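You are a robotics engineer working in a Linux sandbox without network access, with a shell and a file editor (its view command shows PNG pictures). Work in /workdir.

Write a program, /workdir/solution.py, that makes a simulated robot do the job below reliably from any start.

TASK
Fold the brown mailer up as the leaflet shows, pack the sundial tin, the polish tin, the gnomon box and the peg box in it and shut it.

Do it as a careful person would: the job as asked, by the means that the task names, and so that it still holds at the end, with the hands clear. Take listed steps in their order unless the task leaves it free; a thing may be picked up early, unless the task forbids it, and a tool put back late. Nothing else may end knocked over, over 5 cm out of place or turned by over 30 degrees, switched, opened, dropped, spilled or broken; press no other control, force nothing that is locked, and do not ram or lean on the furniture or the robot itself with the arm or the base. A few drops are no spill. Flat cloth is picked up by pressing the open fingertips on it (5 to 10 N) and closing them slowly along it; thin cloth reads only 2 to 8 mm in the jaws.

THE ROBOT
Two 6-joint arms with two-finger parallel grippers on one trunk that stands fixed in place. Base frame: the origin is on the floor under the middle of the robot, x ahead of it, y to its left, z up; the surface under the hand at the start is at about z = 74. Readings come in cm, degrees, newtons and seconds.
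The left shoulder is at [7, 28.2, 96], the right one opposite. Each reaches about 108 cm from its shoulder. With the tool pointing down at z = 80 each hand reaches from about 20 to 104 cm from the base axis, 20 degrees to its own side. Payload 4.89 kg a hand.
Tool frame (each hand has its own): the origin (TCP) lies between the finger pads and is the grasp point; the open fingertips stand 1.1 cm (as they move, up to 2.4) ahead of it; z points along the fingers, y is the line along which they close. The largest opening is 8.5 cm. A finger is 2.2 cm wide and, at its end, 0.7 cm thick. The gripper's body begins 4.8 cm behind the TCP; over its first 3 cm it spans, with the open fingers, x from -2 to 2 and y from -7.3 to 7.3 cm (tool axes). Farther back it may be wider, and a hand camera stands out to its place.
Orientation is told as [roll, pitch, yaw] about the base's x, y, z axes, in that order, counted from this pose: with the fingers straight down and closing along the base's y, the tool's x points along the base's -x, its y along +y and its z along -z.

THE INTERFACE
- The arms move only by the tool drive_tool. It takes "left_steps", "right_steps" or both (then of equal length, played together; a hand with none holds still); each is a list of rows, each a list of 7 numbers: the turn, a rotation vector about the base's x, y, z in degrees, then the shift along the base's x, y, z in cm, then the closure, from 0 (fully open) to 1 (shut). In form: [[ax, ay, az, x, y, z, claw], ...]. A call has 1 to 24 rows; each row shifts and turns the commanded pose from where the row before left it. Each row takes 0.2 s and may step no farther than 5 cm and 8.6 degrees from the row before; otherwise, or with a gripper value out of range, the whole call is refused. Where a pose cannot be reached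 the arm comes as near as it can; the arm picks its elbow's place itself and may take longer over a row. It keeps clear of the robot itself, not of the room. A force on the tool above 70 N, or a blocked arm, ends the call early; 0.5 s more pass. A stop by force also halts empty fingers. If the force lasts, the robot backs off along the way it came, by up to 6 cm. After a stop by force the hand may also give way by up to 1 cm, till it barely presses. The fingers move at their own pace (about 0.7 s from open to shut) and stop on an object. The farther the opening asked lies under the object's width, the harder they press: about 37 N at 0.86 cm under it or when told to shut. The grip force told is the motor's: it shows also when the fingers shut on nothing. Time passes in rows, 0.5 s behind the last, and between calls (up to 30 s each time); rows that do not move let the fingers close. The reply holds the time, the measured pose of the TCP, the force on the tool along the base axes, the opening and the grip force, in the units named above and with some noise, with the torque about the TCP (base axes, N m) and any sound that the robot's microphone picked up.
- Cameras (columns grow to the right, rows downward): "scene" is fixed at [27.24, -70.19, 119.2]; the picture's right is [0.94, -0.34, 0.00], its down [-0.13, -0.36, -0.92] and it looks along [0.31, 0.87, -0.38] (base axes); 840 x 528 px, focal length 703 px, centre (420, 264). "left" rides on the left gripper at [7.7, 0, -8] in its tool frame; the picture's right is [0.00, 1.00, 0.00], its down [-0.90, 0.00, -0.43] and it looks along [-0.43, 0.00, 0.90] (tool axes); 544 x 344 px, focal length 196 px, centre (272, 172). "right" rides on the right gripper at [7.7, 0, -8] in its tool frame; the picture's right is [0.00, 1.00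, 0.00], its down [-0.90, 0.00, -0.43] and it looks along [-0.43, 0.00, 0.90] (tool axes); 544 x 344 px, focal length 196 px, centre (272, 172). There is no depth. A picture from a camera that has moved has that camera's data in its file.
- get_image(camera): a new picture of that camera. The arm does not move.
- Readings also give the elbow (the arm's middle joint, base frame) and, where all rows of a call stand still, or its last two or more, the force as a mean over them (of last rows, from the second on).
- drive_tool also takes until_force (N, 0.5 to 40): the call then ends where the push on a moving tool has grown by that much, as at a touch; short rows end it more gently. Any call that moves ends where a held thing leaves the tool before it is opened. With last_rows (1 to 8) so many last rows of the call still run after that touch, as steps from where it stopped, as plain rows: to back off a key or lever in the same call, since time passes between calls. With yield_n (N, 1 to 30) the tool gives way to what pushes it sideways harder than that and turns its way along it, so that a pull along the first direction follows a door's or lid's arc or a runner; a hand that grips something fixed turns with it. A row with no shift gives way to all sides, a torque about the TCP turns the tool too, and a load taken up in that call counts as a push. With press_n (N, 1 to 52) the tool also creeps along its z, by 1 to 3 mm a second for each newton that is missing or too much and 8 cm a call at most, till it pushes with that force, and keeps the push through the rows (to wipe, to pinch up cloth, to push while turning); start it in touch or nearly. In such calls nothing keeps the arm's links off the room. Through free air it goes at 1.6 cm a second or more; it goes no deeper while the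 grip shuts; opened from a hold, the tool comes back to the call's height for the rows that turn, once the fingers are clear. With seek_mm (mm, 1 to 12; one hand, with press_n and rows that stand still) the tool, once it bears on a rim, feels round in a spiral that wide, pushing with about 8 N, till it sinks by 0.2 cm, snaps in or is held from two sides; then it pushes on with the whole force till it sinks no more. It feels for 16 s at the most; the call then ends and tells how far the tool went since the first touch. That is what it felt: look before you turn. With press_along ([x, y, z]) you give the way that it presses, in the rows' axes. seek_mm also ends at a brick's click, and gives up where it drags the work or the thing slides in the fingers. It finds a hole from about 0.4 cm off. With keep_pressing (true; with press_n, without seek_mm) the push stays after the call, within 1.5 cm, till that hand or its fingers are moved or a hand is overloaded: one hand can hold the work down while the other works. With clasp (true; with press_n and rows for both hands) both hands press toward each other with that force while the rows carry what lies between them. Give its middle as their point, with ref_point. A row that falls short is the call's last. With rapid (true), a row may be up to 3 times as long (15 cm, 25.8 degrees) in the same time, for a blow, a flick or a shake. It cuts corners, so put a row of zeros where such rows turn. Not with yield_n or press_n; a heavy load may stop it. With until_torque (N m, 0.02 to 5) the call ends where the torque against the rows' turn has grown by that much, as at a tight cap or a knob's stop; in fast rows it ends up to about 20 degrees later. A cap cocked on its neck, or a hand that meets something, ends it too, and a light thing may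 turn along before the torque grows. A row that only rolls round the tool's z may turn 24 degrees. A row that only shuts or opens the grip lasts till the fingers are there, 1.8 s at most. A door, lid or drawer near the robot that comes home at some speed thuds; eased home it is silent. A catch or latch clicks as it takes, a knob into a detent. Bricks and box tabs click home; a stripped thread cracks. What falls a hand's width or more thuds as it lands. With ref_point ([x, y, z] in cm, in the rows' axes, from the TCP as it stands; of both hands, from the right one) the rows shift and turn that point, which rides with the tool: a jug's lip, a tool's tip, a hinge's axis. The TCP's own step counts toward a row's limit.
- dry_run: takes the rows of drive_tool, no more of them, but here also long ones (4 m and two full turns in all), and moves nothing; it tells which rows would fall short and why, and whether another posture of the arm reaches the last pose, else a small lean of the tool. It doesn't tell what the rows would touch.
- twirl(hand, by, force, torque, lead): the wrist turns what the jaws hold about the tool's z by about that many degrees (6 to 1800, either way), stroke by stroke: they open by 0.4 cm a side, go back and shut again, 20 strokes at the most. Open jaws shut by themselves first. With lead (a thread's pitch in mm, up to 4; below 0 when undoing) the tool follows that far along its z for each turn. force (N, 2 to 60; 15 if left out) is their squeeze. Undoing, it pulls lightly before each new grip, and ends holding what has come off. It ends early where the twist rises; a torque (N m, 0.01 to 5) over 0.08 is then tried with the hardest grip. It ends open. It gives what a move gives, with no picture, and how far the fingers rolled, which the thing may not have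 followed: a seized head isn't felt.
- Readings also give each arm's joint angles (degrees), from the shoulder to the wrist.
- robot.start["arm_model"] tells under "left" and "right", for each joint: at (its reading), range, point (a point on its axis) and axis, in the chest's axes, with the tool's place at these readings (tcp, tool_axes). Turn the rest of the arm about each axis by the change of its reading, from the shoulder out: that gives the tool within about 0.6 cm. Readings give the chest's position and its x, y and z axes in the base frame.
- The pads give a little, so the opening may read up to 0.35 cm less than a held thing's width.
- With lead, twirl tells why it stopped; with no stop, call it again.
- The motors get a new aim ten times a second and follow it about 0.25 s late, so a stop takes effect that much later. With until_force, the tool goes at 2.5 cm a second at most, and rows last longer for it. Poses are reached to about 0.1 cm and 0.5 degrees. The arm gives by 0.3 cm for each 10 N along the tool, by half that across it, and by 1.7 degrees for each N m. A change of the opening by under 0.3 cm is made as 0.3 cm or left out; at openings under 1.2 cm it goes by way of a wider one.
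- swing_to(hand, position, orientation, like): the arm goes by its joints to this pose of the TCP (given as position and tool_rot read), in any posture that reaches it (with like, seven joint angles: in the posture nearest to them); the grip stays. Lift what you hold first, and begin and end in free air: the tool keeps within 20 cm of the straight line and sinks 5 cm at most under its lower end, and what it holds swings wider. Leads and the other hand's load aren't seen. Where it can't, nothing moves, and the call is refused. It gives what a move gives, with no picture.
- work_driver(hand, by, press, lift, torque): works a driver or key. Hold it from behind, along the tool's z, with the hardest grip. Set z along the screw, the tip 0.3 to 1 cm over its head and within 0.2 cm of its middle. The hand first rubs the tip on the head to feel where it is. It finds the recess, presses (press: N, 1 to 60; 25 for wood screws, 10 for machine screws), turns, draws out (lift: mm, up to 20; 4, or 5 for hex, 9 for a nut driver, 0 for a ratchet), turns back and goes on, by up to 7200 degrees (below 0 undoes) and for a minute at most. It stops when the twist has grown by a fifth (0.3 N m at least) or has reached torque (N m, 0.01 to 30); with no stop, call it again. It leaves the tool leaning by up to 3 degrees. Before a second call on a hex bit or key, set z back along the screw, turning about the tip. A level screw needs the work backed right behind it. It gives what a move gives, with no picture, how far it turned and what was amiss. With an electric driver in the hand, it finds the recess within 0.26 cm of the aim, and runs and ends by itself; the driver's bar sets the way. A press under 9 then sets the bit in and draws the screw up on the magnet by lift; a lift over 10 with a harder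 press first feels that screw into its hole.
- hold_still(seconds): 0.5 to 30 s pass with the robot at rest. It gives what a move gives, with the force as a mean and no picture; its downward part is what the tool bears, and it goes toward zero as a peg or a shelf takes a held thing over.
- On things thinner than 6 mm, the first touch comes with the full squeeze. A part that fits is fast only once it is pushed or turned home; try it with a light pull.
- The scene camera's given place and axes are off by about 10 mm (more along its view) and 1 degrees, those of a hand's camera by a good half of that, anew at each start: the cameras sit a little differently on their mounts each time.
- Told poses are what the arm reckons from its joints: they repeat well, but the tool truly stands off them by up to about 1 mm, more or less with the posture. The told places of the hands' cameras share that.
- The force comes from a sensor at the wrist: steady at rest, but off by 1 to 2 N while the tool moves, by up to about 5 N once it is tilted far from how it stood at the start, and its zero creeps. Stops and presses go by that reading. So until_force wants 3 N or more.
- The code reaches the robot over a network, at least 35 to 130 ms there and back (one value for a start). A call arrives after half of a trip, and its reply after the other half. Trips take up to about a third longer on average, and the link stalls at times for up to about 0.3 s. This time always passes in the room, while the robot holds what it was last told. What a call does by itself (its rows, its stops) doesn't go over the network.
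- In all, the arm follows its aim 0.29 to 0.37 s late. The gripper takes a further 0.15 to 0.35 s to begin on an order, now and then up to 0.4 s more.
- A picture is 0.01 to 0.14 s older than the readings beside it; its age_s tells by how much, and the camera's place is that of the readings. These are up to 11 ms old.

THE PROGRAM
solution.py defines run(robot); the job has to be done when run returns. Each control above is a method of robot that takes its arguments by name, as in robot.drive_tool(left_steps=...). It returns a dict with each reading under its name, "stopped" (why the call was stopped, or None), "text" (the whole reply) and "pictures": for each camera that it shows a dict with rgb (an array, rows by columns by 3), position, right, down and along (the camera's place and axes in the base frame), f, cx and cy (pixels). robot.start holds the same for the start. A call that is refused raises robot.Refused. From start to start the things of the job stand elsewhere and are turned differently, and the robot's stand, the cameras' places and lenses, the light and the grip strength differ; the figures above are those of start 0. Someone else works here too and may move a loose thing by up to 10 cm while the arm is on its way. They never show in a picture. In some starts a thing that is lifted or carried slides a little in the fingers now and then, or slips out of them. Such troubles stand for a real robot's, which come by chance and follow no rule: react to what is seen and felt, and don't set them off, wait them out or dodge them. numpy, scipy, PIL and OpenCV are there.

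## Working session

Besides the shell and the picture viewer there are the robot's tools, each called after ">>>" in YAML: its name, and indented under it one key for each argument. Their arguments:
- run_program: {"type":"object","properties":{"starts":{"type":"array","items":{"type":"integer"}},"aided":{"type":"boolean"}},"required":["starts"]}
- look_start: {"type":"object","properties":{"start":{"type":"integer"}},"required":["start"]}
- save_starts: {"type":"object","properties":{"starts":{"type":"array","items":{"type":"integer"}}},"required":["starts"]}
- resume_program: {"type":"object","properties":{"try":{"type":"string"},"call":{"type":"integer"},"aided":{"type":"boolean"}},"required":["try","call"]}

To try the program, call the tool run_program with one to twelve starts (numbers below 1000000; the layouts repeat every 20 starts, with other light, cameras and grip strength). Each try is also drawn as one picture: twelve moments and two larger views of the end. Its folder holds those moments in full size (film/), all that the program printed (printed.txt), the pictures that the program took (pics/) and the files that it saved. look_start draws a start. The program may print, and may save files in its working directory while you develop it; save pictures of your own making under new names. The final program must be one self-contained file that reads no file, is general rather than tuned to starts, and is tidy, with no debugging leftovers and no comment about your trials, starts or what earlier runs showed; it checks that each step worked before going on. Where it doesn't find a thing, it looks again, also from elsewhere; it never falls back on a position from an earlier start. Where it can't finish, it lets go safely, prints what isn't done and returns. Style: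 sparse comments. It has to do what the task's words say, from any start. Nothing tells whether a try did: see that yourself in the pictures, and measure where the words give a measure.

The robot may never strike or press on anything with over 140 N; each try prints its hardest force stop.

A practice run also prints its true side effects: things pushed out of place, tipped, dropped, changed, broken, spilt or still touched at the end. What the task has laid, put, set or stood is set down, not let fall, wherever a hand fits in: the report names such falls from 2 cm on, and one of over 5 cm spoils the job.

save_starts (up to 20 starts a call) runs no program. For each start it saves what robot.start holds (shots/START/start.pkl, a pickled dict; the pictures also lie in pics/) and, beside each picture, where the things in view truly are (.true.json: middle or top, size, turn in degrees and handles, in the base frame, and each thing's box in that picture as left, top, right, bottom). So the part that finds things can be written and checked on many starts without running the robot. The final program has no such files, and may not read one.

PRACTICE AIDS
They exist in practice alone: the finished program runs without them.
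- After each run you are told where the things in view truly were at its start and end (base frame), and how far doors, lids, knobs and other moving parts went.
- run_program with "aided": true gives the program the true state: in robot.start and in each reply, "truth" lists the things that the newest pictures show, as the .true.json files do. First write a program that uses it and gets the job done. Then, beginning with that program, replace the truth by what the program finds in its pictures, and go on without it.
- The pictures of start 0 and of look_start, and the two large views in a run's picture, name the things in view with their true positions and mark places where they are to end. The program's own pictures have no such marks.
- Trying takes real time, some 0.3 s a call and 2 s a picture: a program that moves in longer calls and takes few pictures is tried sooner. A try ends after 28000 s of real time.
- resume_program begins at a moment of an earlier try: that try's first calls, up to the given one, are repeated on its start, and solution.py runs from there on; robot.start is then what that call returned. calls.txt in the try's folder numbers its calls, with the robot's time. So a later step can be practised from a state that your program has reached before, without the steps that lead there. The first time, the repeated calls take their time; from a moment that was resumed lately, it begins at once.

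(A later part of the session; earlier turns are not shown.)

>>> run_program:
  starts: [0,1,3,5,6,7]
  aided: true

```text
start 0: the program ran to its end; ended at 1343 s after 609 calls; force stops 0; side effects: none; picture: runs/046_start0/film.png
truly, at the start (base frame, cm): brown mailer middle [53.1, 0.5, 74.1], turned -15.0 degrees; sundial tin middle [53.2, -17.8, 74.9], turned -164.0 degrees; brown mailer inside top [53.2, 0.9, 74.3], turned -15.0 degrees; polish tin middle [44.5, -16.9, 74.9], turned -37.0 degrees; gnomon box middle [42.4, 31.0, 74.8], turned 95.0 degrees; peg box middle [73.1, 24.8, 74.8], turned -119.0 degrees; brown mailer front wall middle [50.9, -7.9, 74.1], turned to 0.0 degrees (shut 90.0, open 0.0); brown mailer right front ear middle [62.1, -10.9, 74.1], turned to -0.0 degrees (shut 90.0, open 0.0); brown mailer right outer wall middle [65.0, -2.6, 74.1], turned to -0.0 degrees (shut 90.0, open 0.0); brown mailer left front ear middle [39.7, -4.8, 74.1], turned to -0.0 degrees (shut 90.0, open 0.0); brown mailer right wall top middle [68.1, -3.5, 74.1], turned to 0.0 degrees (shut 90.0, open 0.0); brown mailer tuck flap middle [59.8, 25.4, 74.1], turned to -0.0 degrees (shut 90.0, open 0.0); brown mailer right inner wall middle [71.2, -4.3, 74.1], turned to 0.0 degrees (shut 90.0, open 0.0); brown mailer left outer wall middle [41.3, 3.7, 74.1], turned to -0.0 degrees (shut 90.0, open 0.0); brown mailer right lid wing middle [67.7, 14.8, 74.1], turned to 0.0 degrees (shut 90.0, open 0.0); brown mailer back wall middle [55.4, 9.0, 74.1], turned to -0.0 degrees (shut 90.0, open 0.0)
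truly, at the end (base frame, cm): brown mailer left wall top middle [53.9, 11.8, 80.0], turned to 88.4 degrees (shut 90.0, open 0.0); brown mailer right wall top middle [54.8, -6.2, 80.0], turned to 90.1 degrees (shut 90.0, open 0.0); brown mailer right lid wing middle [54.7, -5.4, 77.6], turned to 88.9 degrees (shut 90.0, open 0.0); brown mailer left lid wing middle [53.9, 11.0, 77.6], turned to 88.9 degrees (shut 90.0, open 0.0); brown mailer left outer wall middle [53.9, 12.2, 77.1], turned to 89.5 degrees (shut 90.0, open 0.0); brown mailer right outer wall middle [54.8, -6.5, 77.1], turned to 89.5 degrees (shut 90.0, open 0.0); brown mailer left inner wall middle [53.9, 11.4, 77.1], turned to 90.9 degrees (shut 90.0, open 0.0); brown mailer right inner wall middle [54.8, -5.8, 77.1], turned to 89.2 degrees (shut 90.0, open 0.0); brown mailer lid middle [54.4, 2.8, 79.8], turned to 90.5 degrees (shut 90.0, open 0.0); brown mailer tuck flap middle [48.7, 2.6, 77.0], turned to 89.0 degrees (shut 90.0, open 0.0); brown mailer front wall middle [48.4, 2.5, 77.0], turned to 89.1 degrees (shut 90.0, open 0.0)
truly, parts that move: brown mailer front wall turns from 90 (shut) to 0 (open) degrees: 0 at the start, 0 to 121.3 on the way, 89.1 at the end; brown mailer right front ear turns from 90 (shut) to 0 (open) degrees: -0 at the start, -0 to 137 on the way, 89.5 at the end; brown mailer right outer wall turns from 90 (shut) to 0 (open) degrees: -0 at the start, -0 to 90.4 on the way, 89.5 at the end; brown mailer left front ear turns from 90 (shut) to 0 (open) degrees: -0 at the start, -0 to 139.6 on the way, 89.5 at the end; brown mailer right wall top turns from 90 (shut) to 0 (open) degrees: 0 at the start, 0 to 99.3 on the way, 90.1 at the end; brown mailer tuck flap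 turns from 90 (shut) to 0 (open) degrees: -0 at the start, -40.6 to 106.9 on the way, 89 at the end; brown mailer right inner wall turns from 90 (shut) to 0 (open) degrees: 0 at the start, 0 to 110.6 on the way, 89.2 at the end; brown mailer left outer wall turns from 90 (shut) to 0 (open) degrees: -0 at the start, -0 to 90.4 on the way, 89.5 at the end

start 1: the program ran to its end; ended at 1695 s after 775 calls; force stops 0; side effects: none; picture: runs/046_start1/film.png
truly, at the start (base frame, cm): brown mailer middle [53.3, -0.7, 74.1], turned -92.0 degrees; sundial tin middle [81.4, -21.2, 74.9], turned 78.0 degrees; brown mailer inside top [53.7, -0.7, 74.3], turned -92.0 degrees; polish tin middle [69.5, -25.4, 74.9], turned -99.0 degrees; gnomon box middle [61.1, 28.2, 74.8], turned -153.0 degrees; peg box middle [73.1, 32.3, 74.8], turned -119.0 degrees; brown mailer left inner wall middle [53.8, 18.0, 74.1], turned to 0.0 degrees (shut 90.0, open 0.0); brown mailer left wall top middle [53.8, 14.8, 74.1], turned to 0.0 degrees (shut 90.0, open 0.0); brown mailer left back ear middle [62.3, 10.7, 74.1], turned to 0.0 degrees (shut 90.0, open 0.0); brown mailer left outer wall middle [53.7, 11.6, 74.1], turned to 0.0 degrees (shut 90.0, open 0.0); brown mailer left lid wing middle [71.2, 9.2, 74.1], turned to 0.0 degrees (shut 90.0, open 0.0); brown mailer right inner wall middle [52.8, -19.3, 74.1], turned to 0.0 degrees (shut 90.0, open 0.0); brown mailer right wall top middle [52.9, -16.2, 74.1], turned to 0.0 degrees (shut 90.0, open 0.0); brown mailer left front ear middle [45.0, 11.2, 74.1], turned to 0.0 degrees (shut 90.0, open 0.0); brown mailer right outer wall middle [53.0, -12.9, 74.1], turned to -0.0 degrees (shut 90.0, open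 0.0); brown mailer right front ear middle [44.4, -12.0, 74.1], turned to 0.0 degrees (shut 90.0, open 0.0)
truly, at the end (base frame, cm): brown mailer middle [59.4, 5.5, 74.1], turned -89.0 degrees; sundial tin middle [61.9, 0.3, 75.2], turned 79.0 degrees; brown mailer inside top [59.8, 5.5, 74.3], turned -89.0 degrees; polish tin middle [57.2, -0.4, 75.2], turned -98.0 degrees; gnomon box middle [59.7, 10.9, 75.1], turned 178.0 degrees; peg box middle [58.6, 5.5, 75.1], turned -179.0 degrees; brown mailer left lid wing middle [58.9, 13.8, 81.5], turned to 88.4 degrees (shut 90.0, open 0.0); brown mailer right lid wing middle [59.3, -2.8, 81.5], turned to 88.0 degrees (shut 90.0, open 0.0); brown mailer tuck flap middle [53.1, 5.4, 85.8], turned to 46.5 degrees (shut 90.0, open 0.0); brown mailer left wall top middle [59.1, 14.5, 80.0], turned to 89.3 degrees (shut 90.0, open 0.0); brown mailer right wall top middle [59.6, -3.5, 80.0], turned to 89.8 degrees (shut 90.0, open 0.0); brown mailer lid middle [60.4, 5.5, 83.2], turned to 54.7 degrees (shut 90.0, open 0.0); brown mailer left outer wall middle [59.1, 14.9, 77.1], turned to 89.5 degrees (shut 90.0, open 0.0); brown mailer right outer wall middle [59.6, -3.8, 77.1], turned to 89.5 degrees (shut 90.0, open 0.0); brown mailer right inner wall middle [59.6, -3.1, 77.1], turned to 89.5 degrees (shut 90.0, open 0.0); brown mailer front wall middle [53.5, 5.4, 77.0], turned to 91.0 degrees (shut 90.0, open 0.0)
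truly, parts that move: brown mailer left inner wall turns from 90 (shut) to 0 (open) degrees: 0 at the start, 0 to 109.7 on the way, 90 at the end; brown mailer left wall top turns from 90 (shut) to 0 (open) degrees: 0 at the start, 0 to 98.6 on the way, 89.3 at the end; brown mailer left back ear turns from 90 (shut) to 0 (open) degrees: 0 at the start, 0 to 142.9 on the way, 89.5 at the end; brown mailer left outer wall turns from 90 (shut) to 0 (open) degrees: 0 at the start, 0 to 90.4 on the way, 89.5 at the end; brown mailer left lid wing turns from 90 (shut) to 0 (open) degrees: 0 at the start, -2.4 to 157.3 on the way, 88.4 at the end; brown mailer right inner wall turns from 90 (shut) to 0 (open) degrees: 0 at the start, 0 to 110.8 on the way, 89.5 at the end; brown mailer right wall top turns from 90 (shut) to 0 (open) degrees: 0 at the start, 0 to 99.5 on the way, 89.8 at the end; brown mailer left front ear turns from 90 (shut) to 0 (open) degrees: 0 at the start, 0 to 139.4 on the way, 89.5 at the end

start 3: the program ran to its end; ended at 1430 s after 703 calls; force stops 0; side effects: none; picture: runs/046_start3/film.png
truly, at the start (base frame, cm): brown mailer middle [51.7, -8.8, 74.1], turned -112.0 degrees; sundial tin middle [52.1, -40.6, 74.9], turned 166.0 degrees; brown mailer inside top [52.1, -8.9, 74.3], turned -112.0 degrees; polish tin middle [61.5, -37.1, 74.9], turned 29.0 degrees; gnomon box middle [46.6, 15.5, 74.8], turned 68.0 degrees; peg box middle [69.7, 12.5, 74.8], turned 11.0 degrees; brown mailer left inner wall middle [58.9, 8.5, 74.1], turned to 0.0 degrees (shut 90.0, open 0.0); brown mailer left wall top middle [57.7, 5.5, 74.1], turned to 0.0 degrees (shut 90.0, open 0.0); brown mailer left outer wall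 middle [56.4, 2.5, 74.1], turned to -0.0 degrees (shut 90.0, open 0.0); brown mailer right lid wing middle [64.0, -25.0, 74.1], turned to 0.0 degrees (shut 90.0, open 0.0); brown mailer left back ear middle [64.2, -1.4, 74.1], turned to 0.0 degrees (shut 90.0, open 0.0); brown mailer left front ear middle [48.2, 5.3, 74.1], turned to -0.0 degrees (shut 90.0, open 0.0); brown mailer right back ear middle [55.3, -22.8, 74.1], turned to 0.0 degrees (shut 90.0, open 0.0); brown mailer right inner wall middle [44.6, -26.0, 74.1], turned to 0.0 degrees (shut 90.0, open 0.0); brown mailer right wall top middle [45.8, -23.1, 74.1], turned to 0.0 degrees (shut 90.0, open 0.0); brown mailer left lid wing middle [71.9, -5.9, 74.1], turned to 0.0 degrees (shut 90.0, open 0.0)
truly, at the end (base frame, cm): brown mailer middle [58.3, 0.8, 74.1], turned -95.0 degrees; sundial tin middle [60.1, -5.0, 75.2], turned 157.0 degrees; brown mailer inside top [58.7, 0.7, 74.3], turned -95.0 degrees; polish tin middle [55.1, -4.6, 75.2], turned 22.0 degrees; gnomon box middle [59.1, 4.9, 75.1], turned -6.0 degrees; peg box middle [82.8, 16.9, 74.8], turned 30.0 degrees; brown mailer left lid wing middle [65.4, 10.5, 85.8], turned to 0.8 degrees (shut 90.0, open 0.0); brown mailer right lid wing middle [63.6, -10.1, 85.8], turned to 0.1 degrees (shut 90.0, open 0.0); brown mailer tuck flap middle [64.8, 0.2, 94.0], turned to 0.8 degrees (shut 90.0, open 0.0); brown mailer lid middle [64.5, 0.2, 85.7], turned to -1.1 degrees (shut 90.0, open 0.0); brown mailer left wall top middle [59.1, 9.8, 80.0], turned to 89.5 degrees (shut 90.0, open 0.0); brown mailer right wall top middle [57.5, -8.2, 80.0], turned to 90.1 degrees (shut 90.0, open 0.0); brown mailer left outer wall middle [59.1, 10.1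, 77.1], turned to 89.5 degrees (shut 90.0, open 0.0); brown mailer left inner wall middle [59.1, 9.4, 77.1], turned to 89.8 degrees (shut 90.0, open 0.0); brown mailer right back ear middle [60.8, -8.5, 77.0], turned to 89.5 degrees (shut 90.0, open 0.0); brown mailer right outer wall middle [57.5, -8.5, 77.1], turned to 89.5 degrees (shut 90.0, open 0.0)
truly, parts that move: brown mailer left inner wall turns from 90 (shut) to 0 (open) degrees: 0 at the start, 0 to 110 on the way, 89.8 at the end; brown mailer left wall top turns from 90 (shut) to 0 (open) degrees: 0 at the start, 0 to 99.6 on the way, 89.5 at the end; brown mailer left outer wall turns from 90 (shut) to 0 (open) degrees: -0 at the start, -0 to 90.4 on the way, 89.5 at the end; brown mailer right lid wing turns from 90 (shut) to 0 (open) degrees: 0 at the start, 0 to 0.1 on the way, 0.1 at the end; brown mailer left back ear turns from 90 (shut) to 0 (open) degrees: 0 at the start, 0 to 143.4 on the way, 89.5 at the end; brown mailer left front ear turns from 90 (shut) to 0 (open) degrees: -0 at the start, -0 to 140.1 on the way, 89.5 at the end; brown mailer right back ear turns from 90 (shut) to 0 (open) degrees: 0 at the start, 0 to 143.8 on the way, 89.5 at the end; brown mailer right inner wall turns from 90 (shut) to 0 (open) degrees: 0 at the start, 0 to 110.2 on the way, 89.2 at the end

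start 5: the program ran to its end; ended at 1376 s after 644 calls; force stops 0; side effects: none; picture: runs/046_start5/film.png
truly, at the start (base frame, cm): brown mailer middle [55.2, 2.4, 74.1], turned -80.0 degrees; sundial tin middle [52.1, -32.3, 74.9], turned 169.0 degrees; brown mailer inside top [55.6, 2.5, 74.3], turned -80.0 degrees; polish tin middle [44.9, -19.9, 74.9], turned 10.0 degrees; gnomon box middle [44.0, 29.3, 74.8], turned 156.0 degrees; peg box middle [66.3, 30.4, 74.8], turned -158.0 degrees; brown mailer right wall top middle [58.0, -12.8, 74.1], turned to 0.0 degrees (shut 90.0, open 0.0); brown mailer right inner wall middle [58.6, -15.9, 74.1], turned to 0.0 degrees (shut 90.0, open 0.0); brown mailer right outer wall middle [57.4, -9.6, 74.1], turned to -0.0 degrees (shut 90.0, open 0.0); brown mailer right front ear middle [48.8, -10.6, 74.1], turned to -0.0 degrees (shut 90.0, open 0.0); brown mailer left inner wall middle [51.8, 20.8, 74.1], turned to 0.0 degrees (shut 90.0, open 0.0); brown mailer right back ear middle [65.8, -7.4, 74.1], turned to 0.0 degrees (shut 90.0, open 0.0); brown mailer left wall top middle [52.4, 17.7, 74.1], turned to 0.0 degrees (shut 90.0, open 0.0); brown mailer left back ear middle [61.6, 15.4, 74.1], turned to 0.0 degrees (shut 90.0, open 0.0); brown mailer front wall middle [46.6, 0.8, 74.1], turned to 0.0 degrees (shut 90.0, open 0.0); brown mailer left lid wing middle [70.6, 15.8, 74.1], turned to 0.0 degrees (shut 90.0, open 0.0)
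truly, at the end (base frame, cm): brown mailer right wall top middle [54.3, -3.6, 79.9], turned to 90.8 degrees (shut 90.0, open 0.0); brown mailer left wall top middle [53.7, 14.4, 79.9], turned to 91.7 degrees (shut 90.0, open 0.0); brown mailer right lid wing middle [54.2, -2.8, 77.8], turned to 88.9 degrees (shut 90.0, open 0.0); brown mailer left lid wing middle [53.6, 13.6, 77.8], turned to 88.9 degrees (shut 90.0, open 0.0); brown mailer right outer wall middle [54.3, -4.0, 77.1], turned to 89.5 degrees (shut 90.0, open 0.0); brown mailer left outer wall middle [53.7, 14.7, 77.1], turned to 89.5 degrees (shut 90.0, open 0.0); brown mailer right inner wall middle [54.3, -3.2, 77.1], turned to 88.5 degrees (shut 90.0, open 0.0); brown mailer left inner wall middle [53.7, 14.0, 77.1], turned to 87.6 degrees (shut 90.0, open 0.0); brown mailer lid middle [54.0, 5.4, 79.9], turned to 89.2 degrees (shut 90.0, open 0.0); brown mailer tuck flap middle [48.4, 5.2, 77.3], turned to 90.4 degrees (shut 90.0, open 0.0); brown mailer front wall middle [48.1, 5.2, 77.0], turned to 89.1 degrees (shut 90.0, open 0.0); brown mailer back wall middle [59.8, 5.6, 77.1], turned to 91.2 degrees (shut 90.0, open 0.0)
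truly, parts that move: brown mailer right wall top turns from 90 (shut) to 0 (open) degrees: 0 at the start, 0 to 99.7 on the way, 90.8 at the end; brown mailer right inner wall turns from 90 (shut) to 0 (open) degrees: 0 at the start, 0 to 110.7 on the way, 88.5 at the end; brown mailer right outer wall turns from 90 (shut) to 0 (open) degrees: -0 at the start, -0 to 90.4 on the way, 89.5 at the end; brown mailer right front ear turns from 90 (shut) to 0 (open) degrees: -0 at the start, -0 to 136.3 on the way, 89.5 at the end; brown mailer left inner wall turns from 90 (shut) to 0 (open) degrees: 0 at the start, 0 to 99.5 on the way, 87.6 at the end; brown mailer right back ear turns from 90 (shut) to 0 (open) degrees: 0 at the start, 0 to 145.5 on the way, 89.5 at the end; brown mailer left wall top turns from 90 (shut) to 0 (open) degrees: 0 at the start, 0 to 99.8 on the way, 91.7 at the end; brown mailer left back ear turns from 90 (shut) to 0 (open) degrees: 0 at the start, 0 to 142.8 on the way, 89.5 at the end

start 6: the program ran to its end; ended at 1256 s after 565 calls; force stops 0; side effects: none; picture: runs/046_start6/film.png
truly, at the start (base frame, cm): brown mailer middle [49.8, 5.4, 74.1], turned -175.0 degrees; sundial tin middle [55.6, -26.0, 74.9], turned -170.0 degrees; brown mailer inside top [49.9, 5.0, 74.3], turned -175.0 degrees; polish tin middle [57.1, -42.4, 74.9], turned -43.0 degrees; gnomon box middle [47.4, 25.0, 74.8], turned -128.0 degrees; peg box middle [56.8, 27.6, 74.8], turned 62.0 degrees; brown mailer left lid wing middle [61.6, -11.3, 74.1], turned to 0.0 degrees (shut 90.0, open 0.0); brown mailer tuck flap middle [51.9, -20.2, 74.1], turned to -0.0 degrees (shut 90.0, open 0.0); brown mailer left front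 ear middle [60.7, 15.0, 74.1], turned to -0.0 degrees (shut 90.0, open 0.0); leaflet middle [89.5, -9.8, 87.3], turned -97.0 degrees; brown mailer left inner wall middle [68.4, 6.9, 74.1], turned to 0.0 degrees (shut 90.0, open 0.0); brown mailer lid middle [51.3, -12.0, 74.1], turned to -0.0 degrees (shut 90.0, open 0.0); brown mailer left wall top middle [65.3, 6.7, 74.1], turned to 0.0 degrees (shut 90.0, open 0.0); brown mailer left outer wall middle [62.0, 6.4, 74.1], turned to -0.0 degrees (shut 90.0, open 0.0); brown mailer left back ear middle [62.1, -2.3, 74.1], turned to 0.0 degrees (shut 90.0, open 0.0); bundle of envelopes middle [96.5, 29.0, 74.7], turned -96.0 degrees
truly, at the end (base frame, cm): brown mailer left wall top middle [48.3, 11.6, 80.0], turned to 89.7 degrees (shut 90.0, open 0.0); brown mailer right wall top middle [48.9, -6.4, 79.9], turned to 90.7 degrees (shut 90.0, open 0.0); brown mailer right lid wing middle [48.8, -5.6, 77.7], turned to 88.9 degrees (shut 90.0, open 0.0); brown mailer left lid wing middle [48.3, 10.8, 77.7], turned to 88.9 degrees (shut 90.0, open 0.0); brown mailer left outer wall middle [48.3, 12.0, 77.1], turned to 89.5 degrees (shut 90.0, open 0.0); brown mailer right outer wall middle [48.9, -6.7, 77.1], turned to 89.5 degrees (shut 90.0, open 0.0); brown mailer left inner wall middle [48.3, 11.2, 77.1], turned to 89.6 degrees (shut 90.0, open 0.0); brown mailer right inner wall middle [48.9, -6.0, 77.1], turned to 88.6 degrees (shut 90.0, open 0.0); brown mailer lid middle [48.6, 2.6, 79.9], turned to 89.6 degrees (shut 90.0, open 0.0); brown mailer tuck flap middle [42.9, 2.4, 77.2], turned to 90.0 degrees (shut 90.0, open 0.0); brown mailer front wall middle [42.6, 2.4, 77.0], turned to 89.1 degrees (shut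 90.0, open 0.0)
truly, parts that move: brown mailer left lid wing turns from 90 (shut) to 0 (open) degrees: 0 at the start, -2 to 153.7 on the way, 88.9 at the end; brown mailer tuck flap turns from 90 (shut) to 0 (open) degrees: -0 at the start, -38.5 to 105.2 on the way, 90 at the end; brown mailer left front ear turns from 90 (shut) to 0 (open) degrees: -0 at the start, -0 to 140.5 on the way, 89.5 at the end; brown mailer left inner wall turns from 90 (shut) to 0 (open) degrees: 0 at the start, 0 to 108.9 on the way, 89.6 at the end; brown mailer lid turns from 90 (shut) to 0 (open) degrees: -0 at the start, -6.3 to 89.6 on the way, 89.6 at the end; brown mailer left wall top turns from 90 (shut) to 0 (open) degrees: 0 at the start, 0 to 99.6 on the way, 89.7 at the end; brown mailer left outer wall turns from 90 (shut) to 0 (open) degrees: -0 at the start, -0 to 90.4 on the way, 89.5 at the end; brown mailer left back ear turns from 90 (shut) to 0 (open) degrees: 0 at the start, 0 to 142.4 on the way, 89.5 at the end

start 7: the program ran to its end; ended at 1315 s after 712 calls; force stops 0; side effects: none; picture: runs/046_start7/film.png
truly, at the start (base frame, cm): brown mailer middle [64.1, 8.7, 74.1], turned 146.0 degrees; sundial tin middle [63.8, -33.1, 74.9], turned -48.0 degrees; brown mailer inside top [63.9, 8.4, 74.3], turned 146.0 degrees; polish tin middle [61.3, -24.4, 74.9], turned -17.0 degrees; gnomon box middle [54.7, 32.4, 74.8], turned 125.0 degrees; peg box middle [69.2, 30.5, 74.8], turned 29.0 degrees; brown mailer left lid wing middle [62.9, -11.6, 74.1], turned to 0.0 degrees (shut 90.0, open 0.0); brown mailer tuck flap middle [49.8, -12.7, 74.1], turned to -0.0 degrees (shut 90.0, open 0.0); brown mailer left back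 ear middle [68.9, -4.9, 74.1], turned to 0.0 degrees (shut 90.0, open 0.0); brown mailer lid middle [54.4, -5.8, 74.1], turned to -0.0 degrees (shut 90.0, open 0.0); brown mailer back wall middle [59.2, 1.4, 74.1], turned to -0.0 degrees (shut 90.0, open 0.0); brown mailer right inner wall middle [48.6, 19.1, 74.1], turned to 0.0 degrees (shut 90.0, open 0.0); brown mailer right wall top middle [51.2, 17.3, 74.1], turned to 0.0 degrees (shut 90.0, open 0.0); brown mailer right front ear middle [59.3, 22.4, 74.1], turned to -0.0 degrees (shut 90.0, open 0.0); brown mailer left outer wall middle [74.3, 1.9, 74.1], turned to -0.0 degrees (shut 90.0, open 0.0); brown mailer left wall top middle [77.0, 0.1, 74.1], turned to 0.0 degrees (shut 90.0, open 0.0)
truly, at the end (base frame, cm): brown mailer middle [59.3, 0.3, 74.1], turned -86.0 degrees; sundial tin middle [62.1, -4.4, 75.2], turned -44.0 degrees; brown mailer inside top [59.7, 0.3, 74.3], turned -86.0 degrees; polish tin middle [71.5, -27.8, 76.1], turned -1.0 degrees; gnomon box middle [54.8, 35.5, 74.8], turned 180.0 degrees; peg box middle [69.2, 30.5, 74.8], turned 29.0 degrees; brown mailer left lid wing middle [64.8, 11.0, 85.8], turned to -1.4 degrees (shut 90.0, open 0.0); brown mailer right lid wing middle [66.2, -9.6, 85.8], turned to -0.2 degrees (shut 90.0, open 0.0); brown mailer tuck flap middle [65.5, 0.7, 94.0], turned to 4.7 degrees (shut 90.0, open 0.0); brown mailer lid middle [65.4, 0.7, 85.7], turned to -1.2 degrees (shut 90.0, open 0.0); brown mailer right wall top middle [59.9, -8.7, 80.0], turned to 90.0 degrees (shut 90.0, open 0.0); brown mailer left wall top middle [58.7, 9.3, 80.0], turned to 88.7 degrees (shut 90.0, open 0.0); brown mailer left back ear middle [62.0, 9.5, 77.0], turned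 to 89.5 degrees (shut 90.0, open 0.0); brown mailer right outer wall middle [59.9, -9.0, 77.1], turned to 89.5 degrees (shut 90.0, open 0.0); brown mailer left outer wall middle [58.7, 9.6, 77.1], turned to 89.5 degrees (shut 90.0, open 0.0); brown mailer right inner wall middle [59.9, -8.3, 77.1], turned to 89.3 degrees (shut 90.0, open 0.0)
truly, parts that move: brown mailer left lid wing turns from 90 (shut) to 0 (open) degrees: 0 at the start, -1.9 to 0.2 on the way, -1.4 at the end; brown mailer tuck flap turns from 90 (shut) to 0 (open) degrees: -0 at the start, -39.1 to 89.2 on the way, 4.7 at the end; brown mailer left back ear turns from 90 (shut) to 0 (open) degrees: 0 at the start, 0 to 143.9 on the way, 89.5 at the end; brown mailer lid turns from 90 (shut) to 0 (open) degrees: -0 at the start, -2.5 to 7.8 on the way, -1.2 at the end; brown mailer back wall turns from 90 (shut) to 0 (open) degrees: -0 at the start, -0 to 124.7 on the way, 89.3 at the end; brown mailer right inner wall turns from 90 (shut) to 0 (open) degrees: 0 at the start, 0 to 110.5 on the way, 89.3 at the end; brown mailer right wall top turns from 90 (shut) to 0 (open) degrees: 0 at the start, 0 to 98.5 on the way, 90 at the end; brown mailer right front ear turns from 90 (shut) to 0 (open) degrees: -0 at the start, -0 to 136.1 on the way, 89.5 at the end
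```

```bash
cd /workdir; ./G | grep -v "look\|STEP\| set " | cut -c1-170
```

```text
== 046_start0
15 z74.08 edge 38.0 right -36.0 depth 84.8
103 Putting the peg box aside: something is in the way.
790 c351 hold |r[8.89 0.08 6.07] F[0 -4 25] g4.21 G5 heard: click, click
860 c382 seat_tabs |l[-8.97 -1.02 2.96] F[4 -1 7] g0.97 G37 heard: click, click
917 tray sun[2.5 2.]e0.1
941 tray sun[4.9 2.5]e0.1
982 tray sun[5. 2.5]e0.1 pol[2.9 -2.3]e0.0
1006 tray sun[5. 2.5]e0.1 pol[5.4 -2.3]e0.1
1049 tray sun[5.1 2.5]e0.2 pol[5.6 -2.3]e0.2 gno[-3.3 0.5]e0.0y-1
1073 tray sun[5.2 2.5]e0.2 pol[5.6 -2.2]e0.1 gno[-4.5 0.5]e0.0y-0
1096 tray sun[5.2 2.5]e0.2 pol[5.7 -2.3]e0.1 gno[-5.6 0.5]e0.1y-1
1138 tray sun[5.1 2.5]e0.2 pol[5.6 -2.2]e0.1 gno[-5.6 0.4]e0.1y-1 peg[-0.2 -0.9]e0.1y-2
1343 END (sun, ([4.96, 2.44, 1.12])) (pol, ([5.47, -2.18, 1.12])) (gno, ([-5.63, 0.4 , 1.02])) (peg, ([-0.28, -0.83, 1.02]))
== 046_start1
14 z74.00 edge 42.8 right -46.0 depth 92.0
709 c296 hold |r[8.98 0.02 5.93] F[0 -4 21] g4.32 G6 heard: click, click
763 c321 seat_tabs |l[-9.04 -1.02 2.97] F[-2 -3 9] g0.95 G30 heard: click, click
826 tray sun[2.5 2.1]e0.1
850 tray sun[4.9 2.5]e0.1
892 tray sun[4.9 2.6]e0.1 pol[2.7 -2.2]e0.1
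917 tray sun[4.9 2.6]e0.2 pol[5.4 -2.2]e0.1
962 tray sun[4.8 2.6]e0.1 pol[5.4 -2.2]e0.1 gno[-3.4 0.5]e0.1y-1
986 tray sun[4.9 2.6]e0.1 pol[5.5 -2.2]e0.2 gno[-3.6 0.5]e0.1y-1
1011 tray sun[5. 2.6]e0.1 pol[5.5 -2.2]e0.0 gno[-3.6 0.5]e0.1y-1
1036 tray sun[5. 2.6]e0.0 pol[5.6 -2.2]e0.2 gno[-4.4 0.5]e0.1y-2
1060 tray sun[5. 2.6]e0.1 pol[5.5 -2.2]e0.1 gno[-4.4 0.5]e0.1y-1
1090 Packing the peg box: the mailer seems to have moved.
1116 tray sun[5.1 2.5]e0.1 pol[5.6 -2.2]e0.0 gno[-4.5 0.4]e0.1y-1
1140 tray sun[5.1 2.5]e0.1 pol[5.5 -2.3]e0.0 gno[-4.5 0.5]e0.1y-1
1163 tray sun[5.1 2.5]e0.1 pol[5.6 -2.2]e0.0 gno[-4.6 0.4]e0.1y-1
1187 tray sun[5.2 2.5]e0.0 pol[5.7 -2.2]e0.1 gno[-4.7 0.5]e0.1y-1
1211 tray sun[5.2 2.6]e0.2 pol[5.7 -2.2]e0.1 gno[-4.7 0.5]e0.1y-1
1278 tray sun[5.2 2.5]e0.1 pol[5.7 -2.3]e0.0 gno[-5.3 0.5]e0.1y-2
1299 Packing the peg box: something is in the way.
1310 tray sun[5.2 2.5]e0.1 pol[5.8 -2.3]e0.2 gno[-5.5 0.5]e0.1y-3
1328 Packing the peg box: something is in the way.
1340 tray sun[5.2 2.5]e0.1 pol[5.8 -2.3]e0.1 gno[-5.5 0.5]e0.1y-4
1358 Packing the peg box: something is in the way.
1370 tray sun[5.1 2.5]e0.1 pol[5.8 -2.3]e0.0 gno[-5.6 0.5]e0.1y-3 peg[0. -0.7]e0.1y-2
1695 FAILED Trouble(the fold did not hold)
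== 046_start3
15 z74.00 edge 38.0 right -50.8 depth 86.8
644 c277 seat_tabs |r[8.98 -1. 2.97] F[0 -1 11] g0.97 G26 heard: click, click
706 c306 seat_tabs |l[-8.97 -1. 3.05] F[3 0 7] g0.97 G26 heard: click, click
764 tray sun[2.6 2.1]e0.1
788 tray sun[4.9 2.6]e0.1
829 tray sun[4.9 2.5]e0.2 pol[2.8 -2.3]e0.1
852 tray sun[4.8 2.6]e0.1 pol[5.4 -2.2]e0.2
895 tray sun[4.9 2.6]e0.1 pol[5.3 -2.1]e0.0 gno[-3.3 0.5]e0.1y-0
919 tray sun[4.9 2.6]e0.1 pol[5.4 -2.1]e0.1 gno[-3.5 0.6]e0.1y-0
943 tray sun[5.1 2.6]e0.1 pol[5.5 -2.2]e0.0 gno[-3.9 0.5]e0.1y-0
967 tray sun[5.1 2.6]e0.2 pol[5.5 -2.2]e0.0 gno[-4. 0.5]e0.0y-1
990 tray sun[5.2 2.6]e0.1 pol[5.8 -2.1]e0.2 gno[-4. 0.5]e0.1y-0
1022 Packing the peg box: the mailer seems to have moved.
1059 tray sun[5.2 2.4]e0.1 pol[5.6 -2.4]e0.2 gno[-4.3 0.7]e0.1y-2
1084 tray sun[5.3 2.4]e0.0 pol[5.6 -2.4]e0.1 gno[-4.4 0.7]e0.1y-1
1108 tray sun[5.4 2.4]e0.1 pol[5.7 -2.4]e0.1 gno[-4.4 0.6]e0.1y-2
1132 tray sun[5.4 2.4]e0.2 pol[5.7 -2.4]e0.1 gno[-4.5 0.6]e0.0y-1
1156 tray sun[5.4 2.4]e0.1 pol[5.7 -2.4]e0.0 gno[-4.6 0.6]e0.1y-2
1202 Packing the peg box: something is in the way.
1232 Packing the peg box: a pose was out of reach.
1244 Packing the peg box: a pose was out of reach.
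1248 Packing the peg box: a pose was out of reach.
1261 Packing the peg box: a pose was out of reach.
1266 Packing the peg box: a pose was out of reach.
1278 Packing the peg box: a pose was out of reach.
1282 Packing the peg box: a pose was out of reach.
1295 Packing the peg box: a pose was out of reach.
1300 Packing the peg box: a pose was out of reach.
1313 Packing the peg box: a pose was out of reach.
1317 Packing the peg box: a pose was out of reach.
1330 Packing the peg box: a pose was out of reach.
1334 Packing the peg box: a pose was out of reach.
1346 Packing the peg box: a pose was out of reach.
1351 Packing the peg box: a pose was out of reach.
1363 Packing the peg box: a pose was out of reach.
1369 Packing the peg box: a pose was out of reach.
1382 Packing the peg box: a pose was out of reach.
1386 Packing the peg box: a pose was out of reach.
1398 Packing the peg box: a pose was out of reach.
1403 Packing the peg box: a pose was out of reach.
1416 Packing the peg box: a pose was out of reach.
1420 Packing the peg box: a pose was out of reach.
1430 FAILED Trouble(the peg box did not get into the tray)
== 046_start5
14 z74.01 edge 38.0 right -40.8 depth 82.8
635 c266 seat_tabs |r[9.09 -0.92 2.75] F[1 -2 7] g0.97 G22 heard: click, click
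689 c291 close_wall |l[-8.92 -1.01 1.09] F[0 1 0] g1.11 heard: click, click
755 tray sun[2.5 2.]e0.1
779 tray sun[4.9 2.5]e0.1
790 Packing the polish tin: something is in the way.
800 tray sun[4.9 2.6]e0.1
850 tray sun[4.9 2.5]e0.0 pol[2.7 -2.1]e0.0
874 tray sun[4.8 2.5]e0.1 pol[5.3 -2.2]e0.1
916 tray sun[4.8 2.6]e0.1 pol[5.3 -2.2]e0.1 gno[-3.5 0.6]e0.2y-0
940 tray sun[4.9 2.6]e0.1 pol[5.4 -2.2]e0.1 gno[-4.1 0.6]e0.2y1
963 tray sun[4.9 2.5]e0.2 pol[5.4 -2.3]e0.1 gno[-4.2 0.6]e0.2y-0
987 tray sun[5. 2.6]e0.1 pol[5.4 -2.2]e0.1 gno[-4.3 0.6]e0.2y1
1010 tray sun[5. 2.6]e0.1 pol[5.5 -2.2]e0.1 gno[-4.4 0.6]e0.2y1
1040 Packing the peg box: the mailer seems to have moved.
1065 tray sun[5.1 2.6]e0.1 pol[5.5 -2.2]e0.1 gno[-4.5 0.5]e0.2y0
1088 tray sun[5.1 2.6]e0.1 pol[5.6 -2.2]e0.1 gno[-4.5 0.5]e0.2y0
1111 tray sun[5.1 2.6]e0.1 pol[5.6 -2.2]e0.1 gno[-4.6 0.6]e0.2y1
1134 tray sun[5.2 2.5]e0.1 pol[5.6 -2.2]e0.1 gno[-4.7 0.5]e0.2y0
1156 tray sun[5.2 2.6]e0.1 pol[5.7 -2.2]e0.0 gno[-4.8 0.6]e0.2y-1
1218 tray sun[5.2 2.5]e0.1 pol[5.7 -2.2]e0.1 gno[-5.4 0.5]e0.2y-1 peg[-0.1 -0.8]e0.2y-0
1376 END (sun, ([5.25, 2.58, 1.19])) (pol, ([5.69, -2.14, 1.19])) (gno, ([-5.22, 0.62, 1.09])) (peg, ([-0.06, -0.75, 1.09]))
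== 046_start6
14 z74.05 edge 32.8 right -50.8 depth 80.4
697 c294 seat_tabs |r[9.06 -0.96 3.09] F[-2 0 0] g0.95 G33 heard: click, click
766 c325 seat_tabs |l[-8.97 -1.02 3.02] F[-1 -2 10] g0.95 G33 heard: click, click
824 tray sun[2.4 2.1]e0.2
848 tray sun[4.9 2.7]e0.2
892 tray sun[4.8 2.6]e0.2 pol[2.7 -2.4]e0.1
916 tray sun[4.9 2.7]e0.2 pol[5.5 -2.1]e0.1
959 tray sun[5. 2.5]e0.1 pol[5.6 -2.2]e0.1 gno[-3.4 0.5]e0.0y-0
983 tray sun[5.1 2.6]e0.1 pol[5.7 -2.2]e0.2 gno[-3.8 0.5]e0.1y-1
1006 tray sun[5.1 2.5]e0.1 pol[5.7 -2.3]e0.1 gno[-4. 0.5]e0.1y-0
1030 tray sun[5.2 2.5]e0.2 pol[5.9 -2.3]e0.2 gno[-4.1 0.5]e0.1y-0
1054 tray sun[5.2 2.6]e0.1 pol[5.9 -2.2]e0.1 gno[-5.5 0.5]e0.1y-1
1096 tray sun[5.2 2.6]e0.1 pol[5.8 -2.2]e0.1 gno[-5.5 0.5]e0.1y-1 peg[-0.2 -0.8]e0.0y-0
1256 END (sun, ([5.06, 2.54, 1.15])) (pol, ([5.7 , -2.19, 1.15])) (gno, ([-5.51, 0.58, 1.05])) (peg, ([-0.26, -0.79, 1.05]))
== 046_start7
14 z74.03 edge 43.2 right -46.0 depth 93.2
34 Putting the polish tin aside: the polish tin slipped out.
768 c324 seat_tabs |r[8.88 -0.94 2.6] F[-2 -1 6] g0.95 G23 heard: click, click
832 c353 seat_tabs |l[-8.97 -1.01 2.88] F[4 1 3] g1.01 G23 heard: click, click
891 tray sun[2.5 1.9]e0.2
916 tray sun[4.9 2.6]e0.2
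925 Packing the polish tin: the polish tin is not where it was.
936 tray sun[4.9 2.6]e0.2
952 Packing the polish tin: the polish tin is not where it was.
962 tray sun[4.9 2.5]e0.2
978 Packing the polish tin: the polish tin is not where it was.
989 tray sun[4.9 2.6]e0.2
1005 Packing the polish tin: the polish tin is not where it was.
1016 tray sun[4.9 2.6]e0.2
1032 Packing the polish tin: the polish tin is not where it was.
1043 tray sun[4.9 2.6]e0.2
1058 Packing the polish tin: the polish tin is not where it was.
1069 tray sun[4.9 2.6]e0.2
1085 Packing the polish tin: the polish tin is not where it was.
1096 tray sun[4.9 2.5]e0.2
1112 Packing the polish tin: the polish tin is not where it was.
1122 tray sun[4.9 2.6]e0.2
1138 Packing the polish tin: the polish tin is not where it was.
1149 tray sun[4.9 2.6]e0.2
1165 Packing the polish tin: the polish tin is not where it was.
1176 tray sun[4.9 2.5]e0.2
1192 Packing the polish tin: the polish tin is not where it was.
1203 tray sun[4.9 2.6]e0.2
1218 Packing the polish tin: the polish tin is not where it was.
1229 tray sun[4.9 2.6]e0.2
1245 Packing the polish tin: the polish tin is not where it was.
1256 tray sun[4.9 2.6]e0.2
1271 Packing the polish tin: the polish tin is not where it was.
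1282 tray sun[4.9 2.6]e0.2
1298 Packing the polish tin: the polish tin is not where it was.
1309 tray sun[4.9 2.6]e0.2
1315 FAILED Trouble(the polish tin did not get into the tray)
```

```bash
cd /workdir; ./G 046_start1 trace | awk '/STEP 11/,0' | grep -v "back_off\|views_from\|sight\|approach" | cut -c1-190 | head -48
```

```text
1405 ## STEP 11 c666 fold the right wing
1413 c669 hold |l[-9.88 -1.53 5.87] F[0 -4 32] g4.25 G6 
1425 c673 sweep_in |r[5.36 4.14 9.94] F[4 -2 2] g0.0 G24 rw=152 
1431 c675 sweep_in |r[10.31 3.29 9.86] F[-1 -2 2] g0.0 G25 rw=85 
1433 c676 sweep_in |r[18.33 3.22 15.46] F[-1 -2 1] g0.0 G24 
1438 ## look c681 [0.83, 0.86] (58.8,5.5,-88.5) err(-0.01,-0.02,-0.5) rw86/85
1438 ## STEP 12 c681 fold the tuck flap
1446 c684 hold |l[-9.86 -1.37 5.86] F[2 -5 32] g4.25 G7 
1456 c688 fold_tuck |r[2.59 6.29 19.14] F[0 0 2] g0.29 G25 tuck=2 
1459 c689 fold_tuck |r[2.55 6.4 17.47] F[7 -2 3] g0.29 G25 tuck=89 lid=-6 
1464 c691 fold_tuck |r[2.61 5.08 18.54] F[6 1 2] g0.29 G24 tuck=50 lid=-1 
1467 c692 fold_tuck |r[2.59 1.12 22.12] F[5 0 1] g2.48 tuck=48 
1473 ## look c697 [0.85, 0.87] (58.9,5.5,-88.6) err(-0.02,-0.04,-0.6) tuck51/48
1473 ## STEP 13 c697 shut the lid
1481 c700 hold |l[-9.89 -1.45 5.86] F[0 -5 33] g4.19 G7 
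1492 c704 shut_lid |r[1. -5.63 12.9] F[-3 0 3] g8.5 rw=88 lid=50 
1494 c705 shut_lid |r[0.99 -3.39 11.71] F[-2 0 3] g7.16 lid=52 
1501 c706 shut_lid |r[1.02 -2.68 10.38] F[0 -3 4] g4.91 tuck=88 lid=54 
1504 c707 shut_lid |r[1. -2.23 10.23] F[0 -2 4] g4.19 G3 tuck=103 stopped in row 10 (right hand): the held thing left the tool; the comm
1505 c708 shut_lid |l[-9.86 -1.31 5.87] F[3 -6 37] g4.25 G7 |r[1.01 -2.29 10.15] F[0 -4 4] g4.19 G3 
1507 c709 shut_lid |r[1. -2.55 9.23] F[2 -1 4] g4.19 G2 lid=61 stopped in row 7 (right hand): the held thing left the tool; the comma
1511 c710 shut_lid |l[-9.88 -1.32 5.82] F[0 -2 34] g4.25 G7 |r[0.99 -2.98 8.36] F[4 -1 19] g4.64 G8 front=89 tuck=101 lid=63 
1513 c711 shut_lid |r[0.99 -5.12 8.59] F[-1 1 3] g8.05 tuck=59 lid=70 
1517 c712 shut_lid |r[0.88 -6.9 6.55] F[0 1 8] g8.15 G4 tuck=48 lid=86 
1533 ## look c718 [0.87, 0.88] (59.1,5.4,-88.6) err(-0.21,-0.06,-0.6) lid57/54 tuck47/48
1542 c721 hold |l[-9.85 -1.41 5.87] F[1 -5 33] g4.19 G7 
1549 c725 shut_lid |r[1.02 -5.68 12.95] F[-2 0 1] g8.5 
1551 c726 shut_lid |r[0.95 -3.42 11.67] F[-2 -1 1] g7.13 
1557 c727 shut_lid |r[0.96 -2.61 10.41] F[-2 -3 2] g5.0 tuck=82 lid=57 
1560 c728 shut_lid |r[0.98 -2.26 10.25] F[0 -4 3] g4.19 G2 tuck=99 
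1564 c729 shut_lid |r[0.92 -3.11 8.41] F[4 -2 19] g4.64 G7 lid=66 
1566 c730 shut_lid |r[0.98 -5.18 8.6] F[0 1 1] g8.08 front=89 tuck=59 lid=70 
1571 c731 shut_lid |r[0.88 -6.9 6.51] F[0 1 8] g8.24 G4 tuck=48 lid=86 
1587 ## look c737 [0.8, 0.9] (59.2,5.5,-88.6) err(-0.13,-0.04,-0.6) lid58/54
1596 c740 hold |l[-9.9 -1.48 5.85] F[0 -5 33] g4.19 G7 
1603 c744 shut_lid |r[1.03 -5.68 12.9] F[-2 0 1] g8.5 
1605 c745 shut_lid |r[1.01 -3.45 11.65] F[-3 -1 1] g7.13 
1611 c746 shut_lid |r[1.04 -2.69 10.42] F[-2 -3 2] g5.11 tuck=79 lid=57 
1613 c747 shut_lid |r[1.03 -2.28 10.18] F[1 -4 3] g4.12 G2 tuck=100 
1618 c748 shut_lid |r[0.97 -3.41 7.83] F[2 -7 7] g5.0 G18 tuck=97 lid=66 
1620 c749 shut_lid |r[0.99 -5.25 8.62] F[-1 -1 2] g8.05 tuck=59 lid=70 
1625 c750 shut_lid |r[0.92 -6.89 6.43] F[1 2 11] g8.21 G5 tuck=47 lid=86 
1641 ## look c756 [0.83, 0.93] (59.2,5.4,-88.6) err(-0.09,-0.06,-0.6) lid58/55
1649 c759 hold |l[-9.86 -1.35 5.86] F[1 -4 33] g4.25 G6 
1656 c763 shut_lid |r[1.01 -5.66 12.86] F[-2 0 0] g8.5 
1659 c764 shut_lid |r[1.03 -3.43 11.69] F[-2 -1 0] g7.13 
1664 c765 shut_lid |r[1.02 -2.65 10.38] F[-2 -4 2] g5.04 tuck=80 lid=58 
1667 c766 shut_lid |r[1.04 -2.28 10.22] F[1 -4 3] g4.25 tuck=98 
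```

```bash
cd /workdir && ./G 046_start3 trace | awk '$1>=990 && $1<=1036 || $1>=1180 && $1<=1245' | grep -v "sight \(sun\|pol\|gno\)\|views_from" | cut -c1-230 | head -50;  ./G 046_start7 trace | awk '$1>=18 && $1<=46' | grep -v "sight \(sun\|peg\|gno\)" | cut -c1-200
```

```text
990 sight peg box 1 (([82.57, 16.7 , 74.3]), 0.31) (err, ([-0.13, -0.1 , 0.35]), -1)
990 ## tray sun[5.2 2.6]e0.1 pol[5.8 -2.1]e0.2 gno[-4. 0.5]e0.1y-0
993 c458 approach |l[-4. 1.54 7.42] F[0 0 0] g1.28 
995 c459 approach |l[-4.03 1.55 4.63] F[0 0 0] g1.28 
997 c460 nudge |l[-4.02 1.52 2.6] F[0 1 -1] g1.28 
999 c461 nudge |l[-4. 1.55 2.32] F[-1 -1 7] g1.28 
1001 c462 nudge |l[-5.59 1.51 2.3] F[4 0 5] g1.36 
1002 c463 nudge |l[-5.71 1.55 3.31] F[0 0 -1] g1.28 
1005 c464 back_off |l[-5.68 -0.34 22.73] F[0 1 -2] g1.28 |r[29.41 -4.91 26.03] F[1 1 0] g8.5 
1006 c465 stand_aside |r[29.41 -4.91 26.04] F[0 0 0] g8.5 
1008 c466 pick |l[-11.55 29.01 25.3] F[0 1 -1] g8.5 
1010 sight peg box 1 (([82.79, 16.83, 74.]), 0.14) (err, ([0.09, 0.03, 0.05]), -1)
1012 c469 approach |l[-11.59 29.15 4.33] F[0 1 -1] g5.65 
1014 c470 approach |l[-11.59 29.18 1.16] F[0 1 -1] g5.65 
1016 c471 pick |l[-11.59 29.23 0.81] F[0 1 -1] g3.36 G10 
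1018 c472 pick |l[-11.59 29.2 4.33] F[0 1 -2] g3.36 G10 
1022 c473 carry |l[-18.94 -1.97 4.32] F[0 1 -2] g3.36 G9 lw=2 back=91 lid=3 
1022 ## Packing the peg box: the mailer seems to have moved.
1027 c475 carry |l[-11.66 29.2 8.92] F[0 0 -2] g3.36 G9 
1032 c476 set_down |l[-11.63 29.15 2.] F[0 1 -1] g3.36 G10 
1036 c477 set_down |l[-11.6 29.19 0.82] F[0 1 0] g3.36 G10 stopped in row 14 (left hand): the force on the tool changed by as muc
1180 c561 pick |l[8.55 35. 25.34] F[0 1 0] g8.5 
1182 sight peg box 1 (([82.76, 16.85, 74.]), 0.14) (err, ([0.06, 0.05, 0.05]), 0)
1184 c564 approach |l[8.48 35.17 4.41] F[1 0 0] g5.65 
1186 c565 approach |l[8.49 35.14 1.21] F[1 1 -1] g5.65 
1188 c566 pick |l[8.34 35.32 0.86] F[0 1 -1] g3.36 G10 
1190 c567 pick |l[8.34 35.32 4.39] F[1 0 -2] g3.36 G10 
1195 c568 carry |l[-19.09 -1.9 4.36] F[1 1 -1] g3.36 G10 
1198 c570 carry |l[-0.33 -0.67 9.] F[-1 1 -1] g3.36 G10 lid=7 
1202 c571 set_down |l[-0.33 -0.67 6.1] F[0 1 -2] g3.36 G10 stopped in row 12 (left hand): the force on the tool changed by as muc
1202 ## Packing the peg box: something is in the way.
1206 c572 carry |l[8.31 35.35 8.86] F[1 0 -1] g3.36 G10 |r[21.31 -17.53 26.05] F[0 0 0] g8.5 back=89 lid=-1 tuck=1 
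1212 c573 set_down |l[8.35 35.3 1.88] F[1 1 -1] g3.36 G9 
1215 c574 set_down |l[8.37 35.35 0.87] F[1 0 -1] g3.36 G10 stopped in row 13 (left hand): the force on the tool changed by as muc
1216 c575 set_down |l[8.37 35.34 0.97] F[1 0 -1] g4.2 |r[21.31 -17.51 26.09] F[0 0 0] g8.5 
1216 ## set peg box [82.76 16.85 74.] [82.8, 16.9, 74.8]
1219 c576 back_off |l[8.42 34.14 22.83] F[1 1 -2] g4.2 |r[21.33 -17.48 25.96] F[0 0 -1] g8.5 
1232 ## Packing the peg box: a pose was out of reach.
1234 c587 back_off |l[-12.6 -7.78 29.73] F[1 0 0] g8.5 |r[18.88 -32.33 29.72] F[0 1 0] g8.5 
1234 sight peg box 0 None None
1240 sight peg box 4 (([82.87, 16.92, 74.]), 0.3) (err, ([0.07, 0.02, 0.05]), 4)
1244 c594 stand_aside |l[-26.86 11.89 26.86] F[1 0 0] g8.5 
1244 ## Packing the peg box: a pose was out of reach.
20 c17 pick |r[-16.12 29.12 25.07] F[0 0 0] g8.5 
22 c18 views_from |r[-16.09 29.14 10.13] F[1 0 1] g8.5 
22 sight polish tin 1 (([61.49, -24.42, 74.03]), 0.14) (err, ([0.19, -0.02, 0.03]), 16)
24 c20 approach |r[-16.16 29.04 4.43] F[1 0 1] g6.41 
26 c21 approach |r[-16.2 29.03 1.16] F[0 0 1] g6.41 
29 c22 pick |r[-16.21 29.01 0.75] F[0 0 1] g4.2 G18 
31 c23 pick |r[-16.16 29.05 4.27] F[1 0 0] g4.2 G18 
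33 c24 carry |r[-25.98 26.29 4.14] F[1 0 0] g3.67 stopped in row 6 (right hand): the held thing left the tool; the comma
34 c25 carry |l[24.16 -14.52 26.] F[0 1 0] g8.5 |r[-25.97 26.26 4.16] F[1 0 0] g3.67 
34 ## Putting the polish tin aside: the polish tin slipped out.
36 c26 back_off |l[24.17 -14.51 26.] F[0 1 0] g8.5 |r[-25.51 26.62 22.78] F[1 0 -1] g3.67 
36 sight polish tin 0 None None
40 c27 views_from |l[9.53 -4.2 34.7] F[-1 0 1] g8.5 |r[-9.84 24.99 34.73] F[1 0 1] g8.48 
42 c30 views_from |l[2.23 -17.73 34.55] F[0 1 0] g8.5 |r[-25.14 23.4 34.59] F[1 0 1] g8.48 
42 sight polish tin 4 (([72.11, -29.14, 74.03]), 0.39) (err, ([0.61, -1.34, -1.17]), 10)
45 c33 stand_aside |r[-9.03 35.12 26.06] F[1 0 1] g8.48 
```

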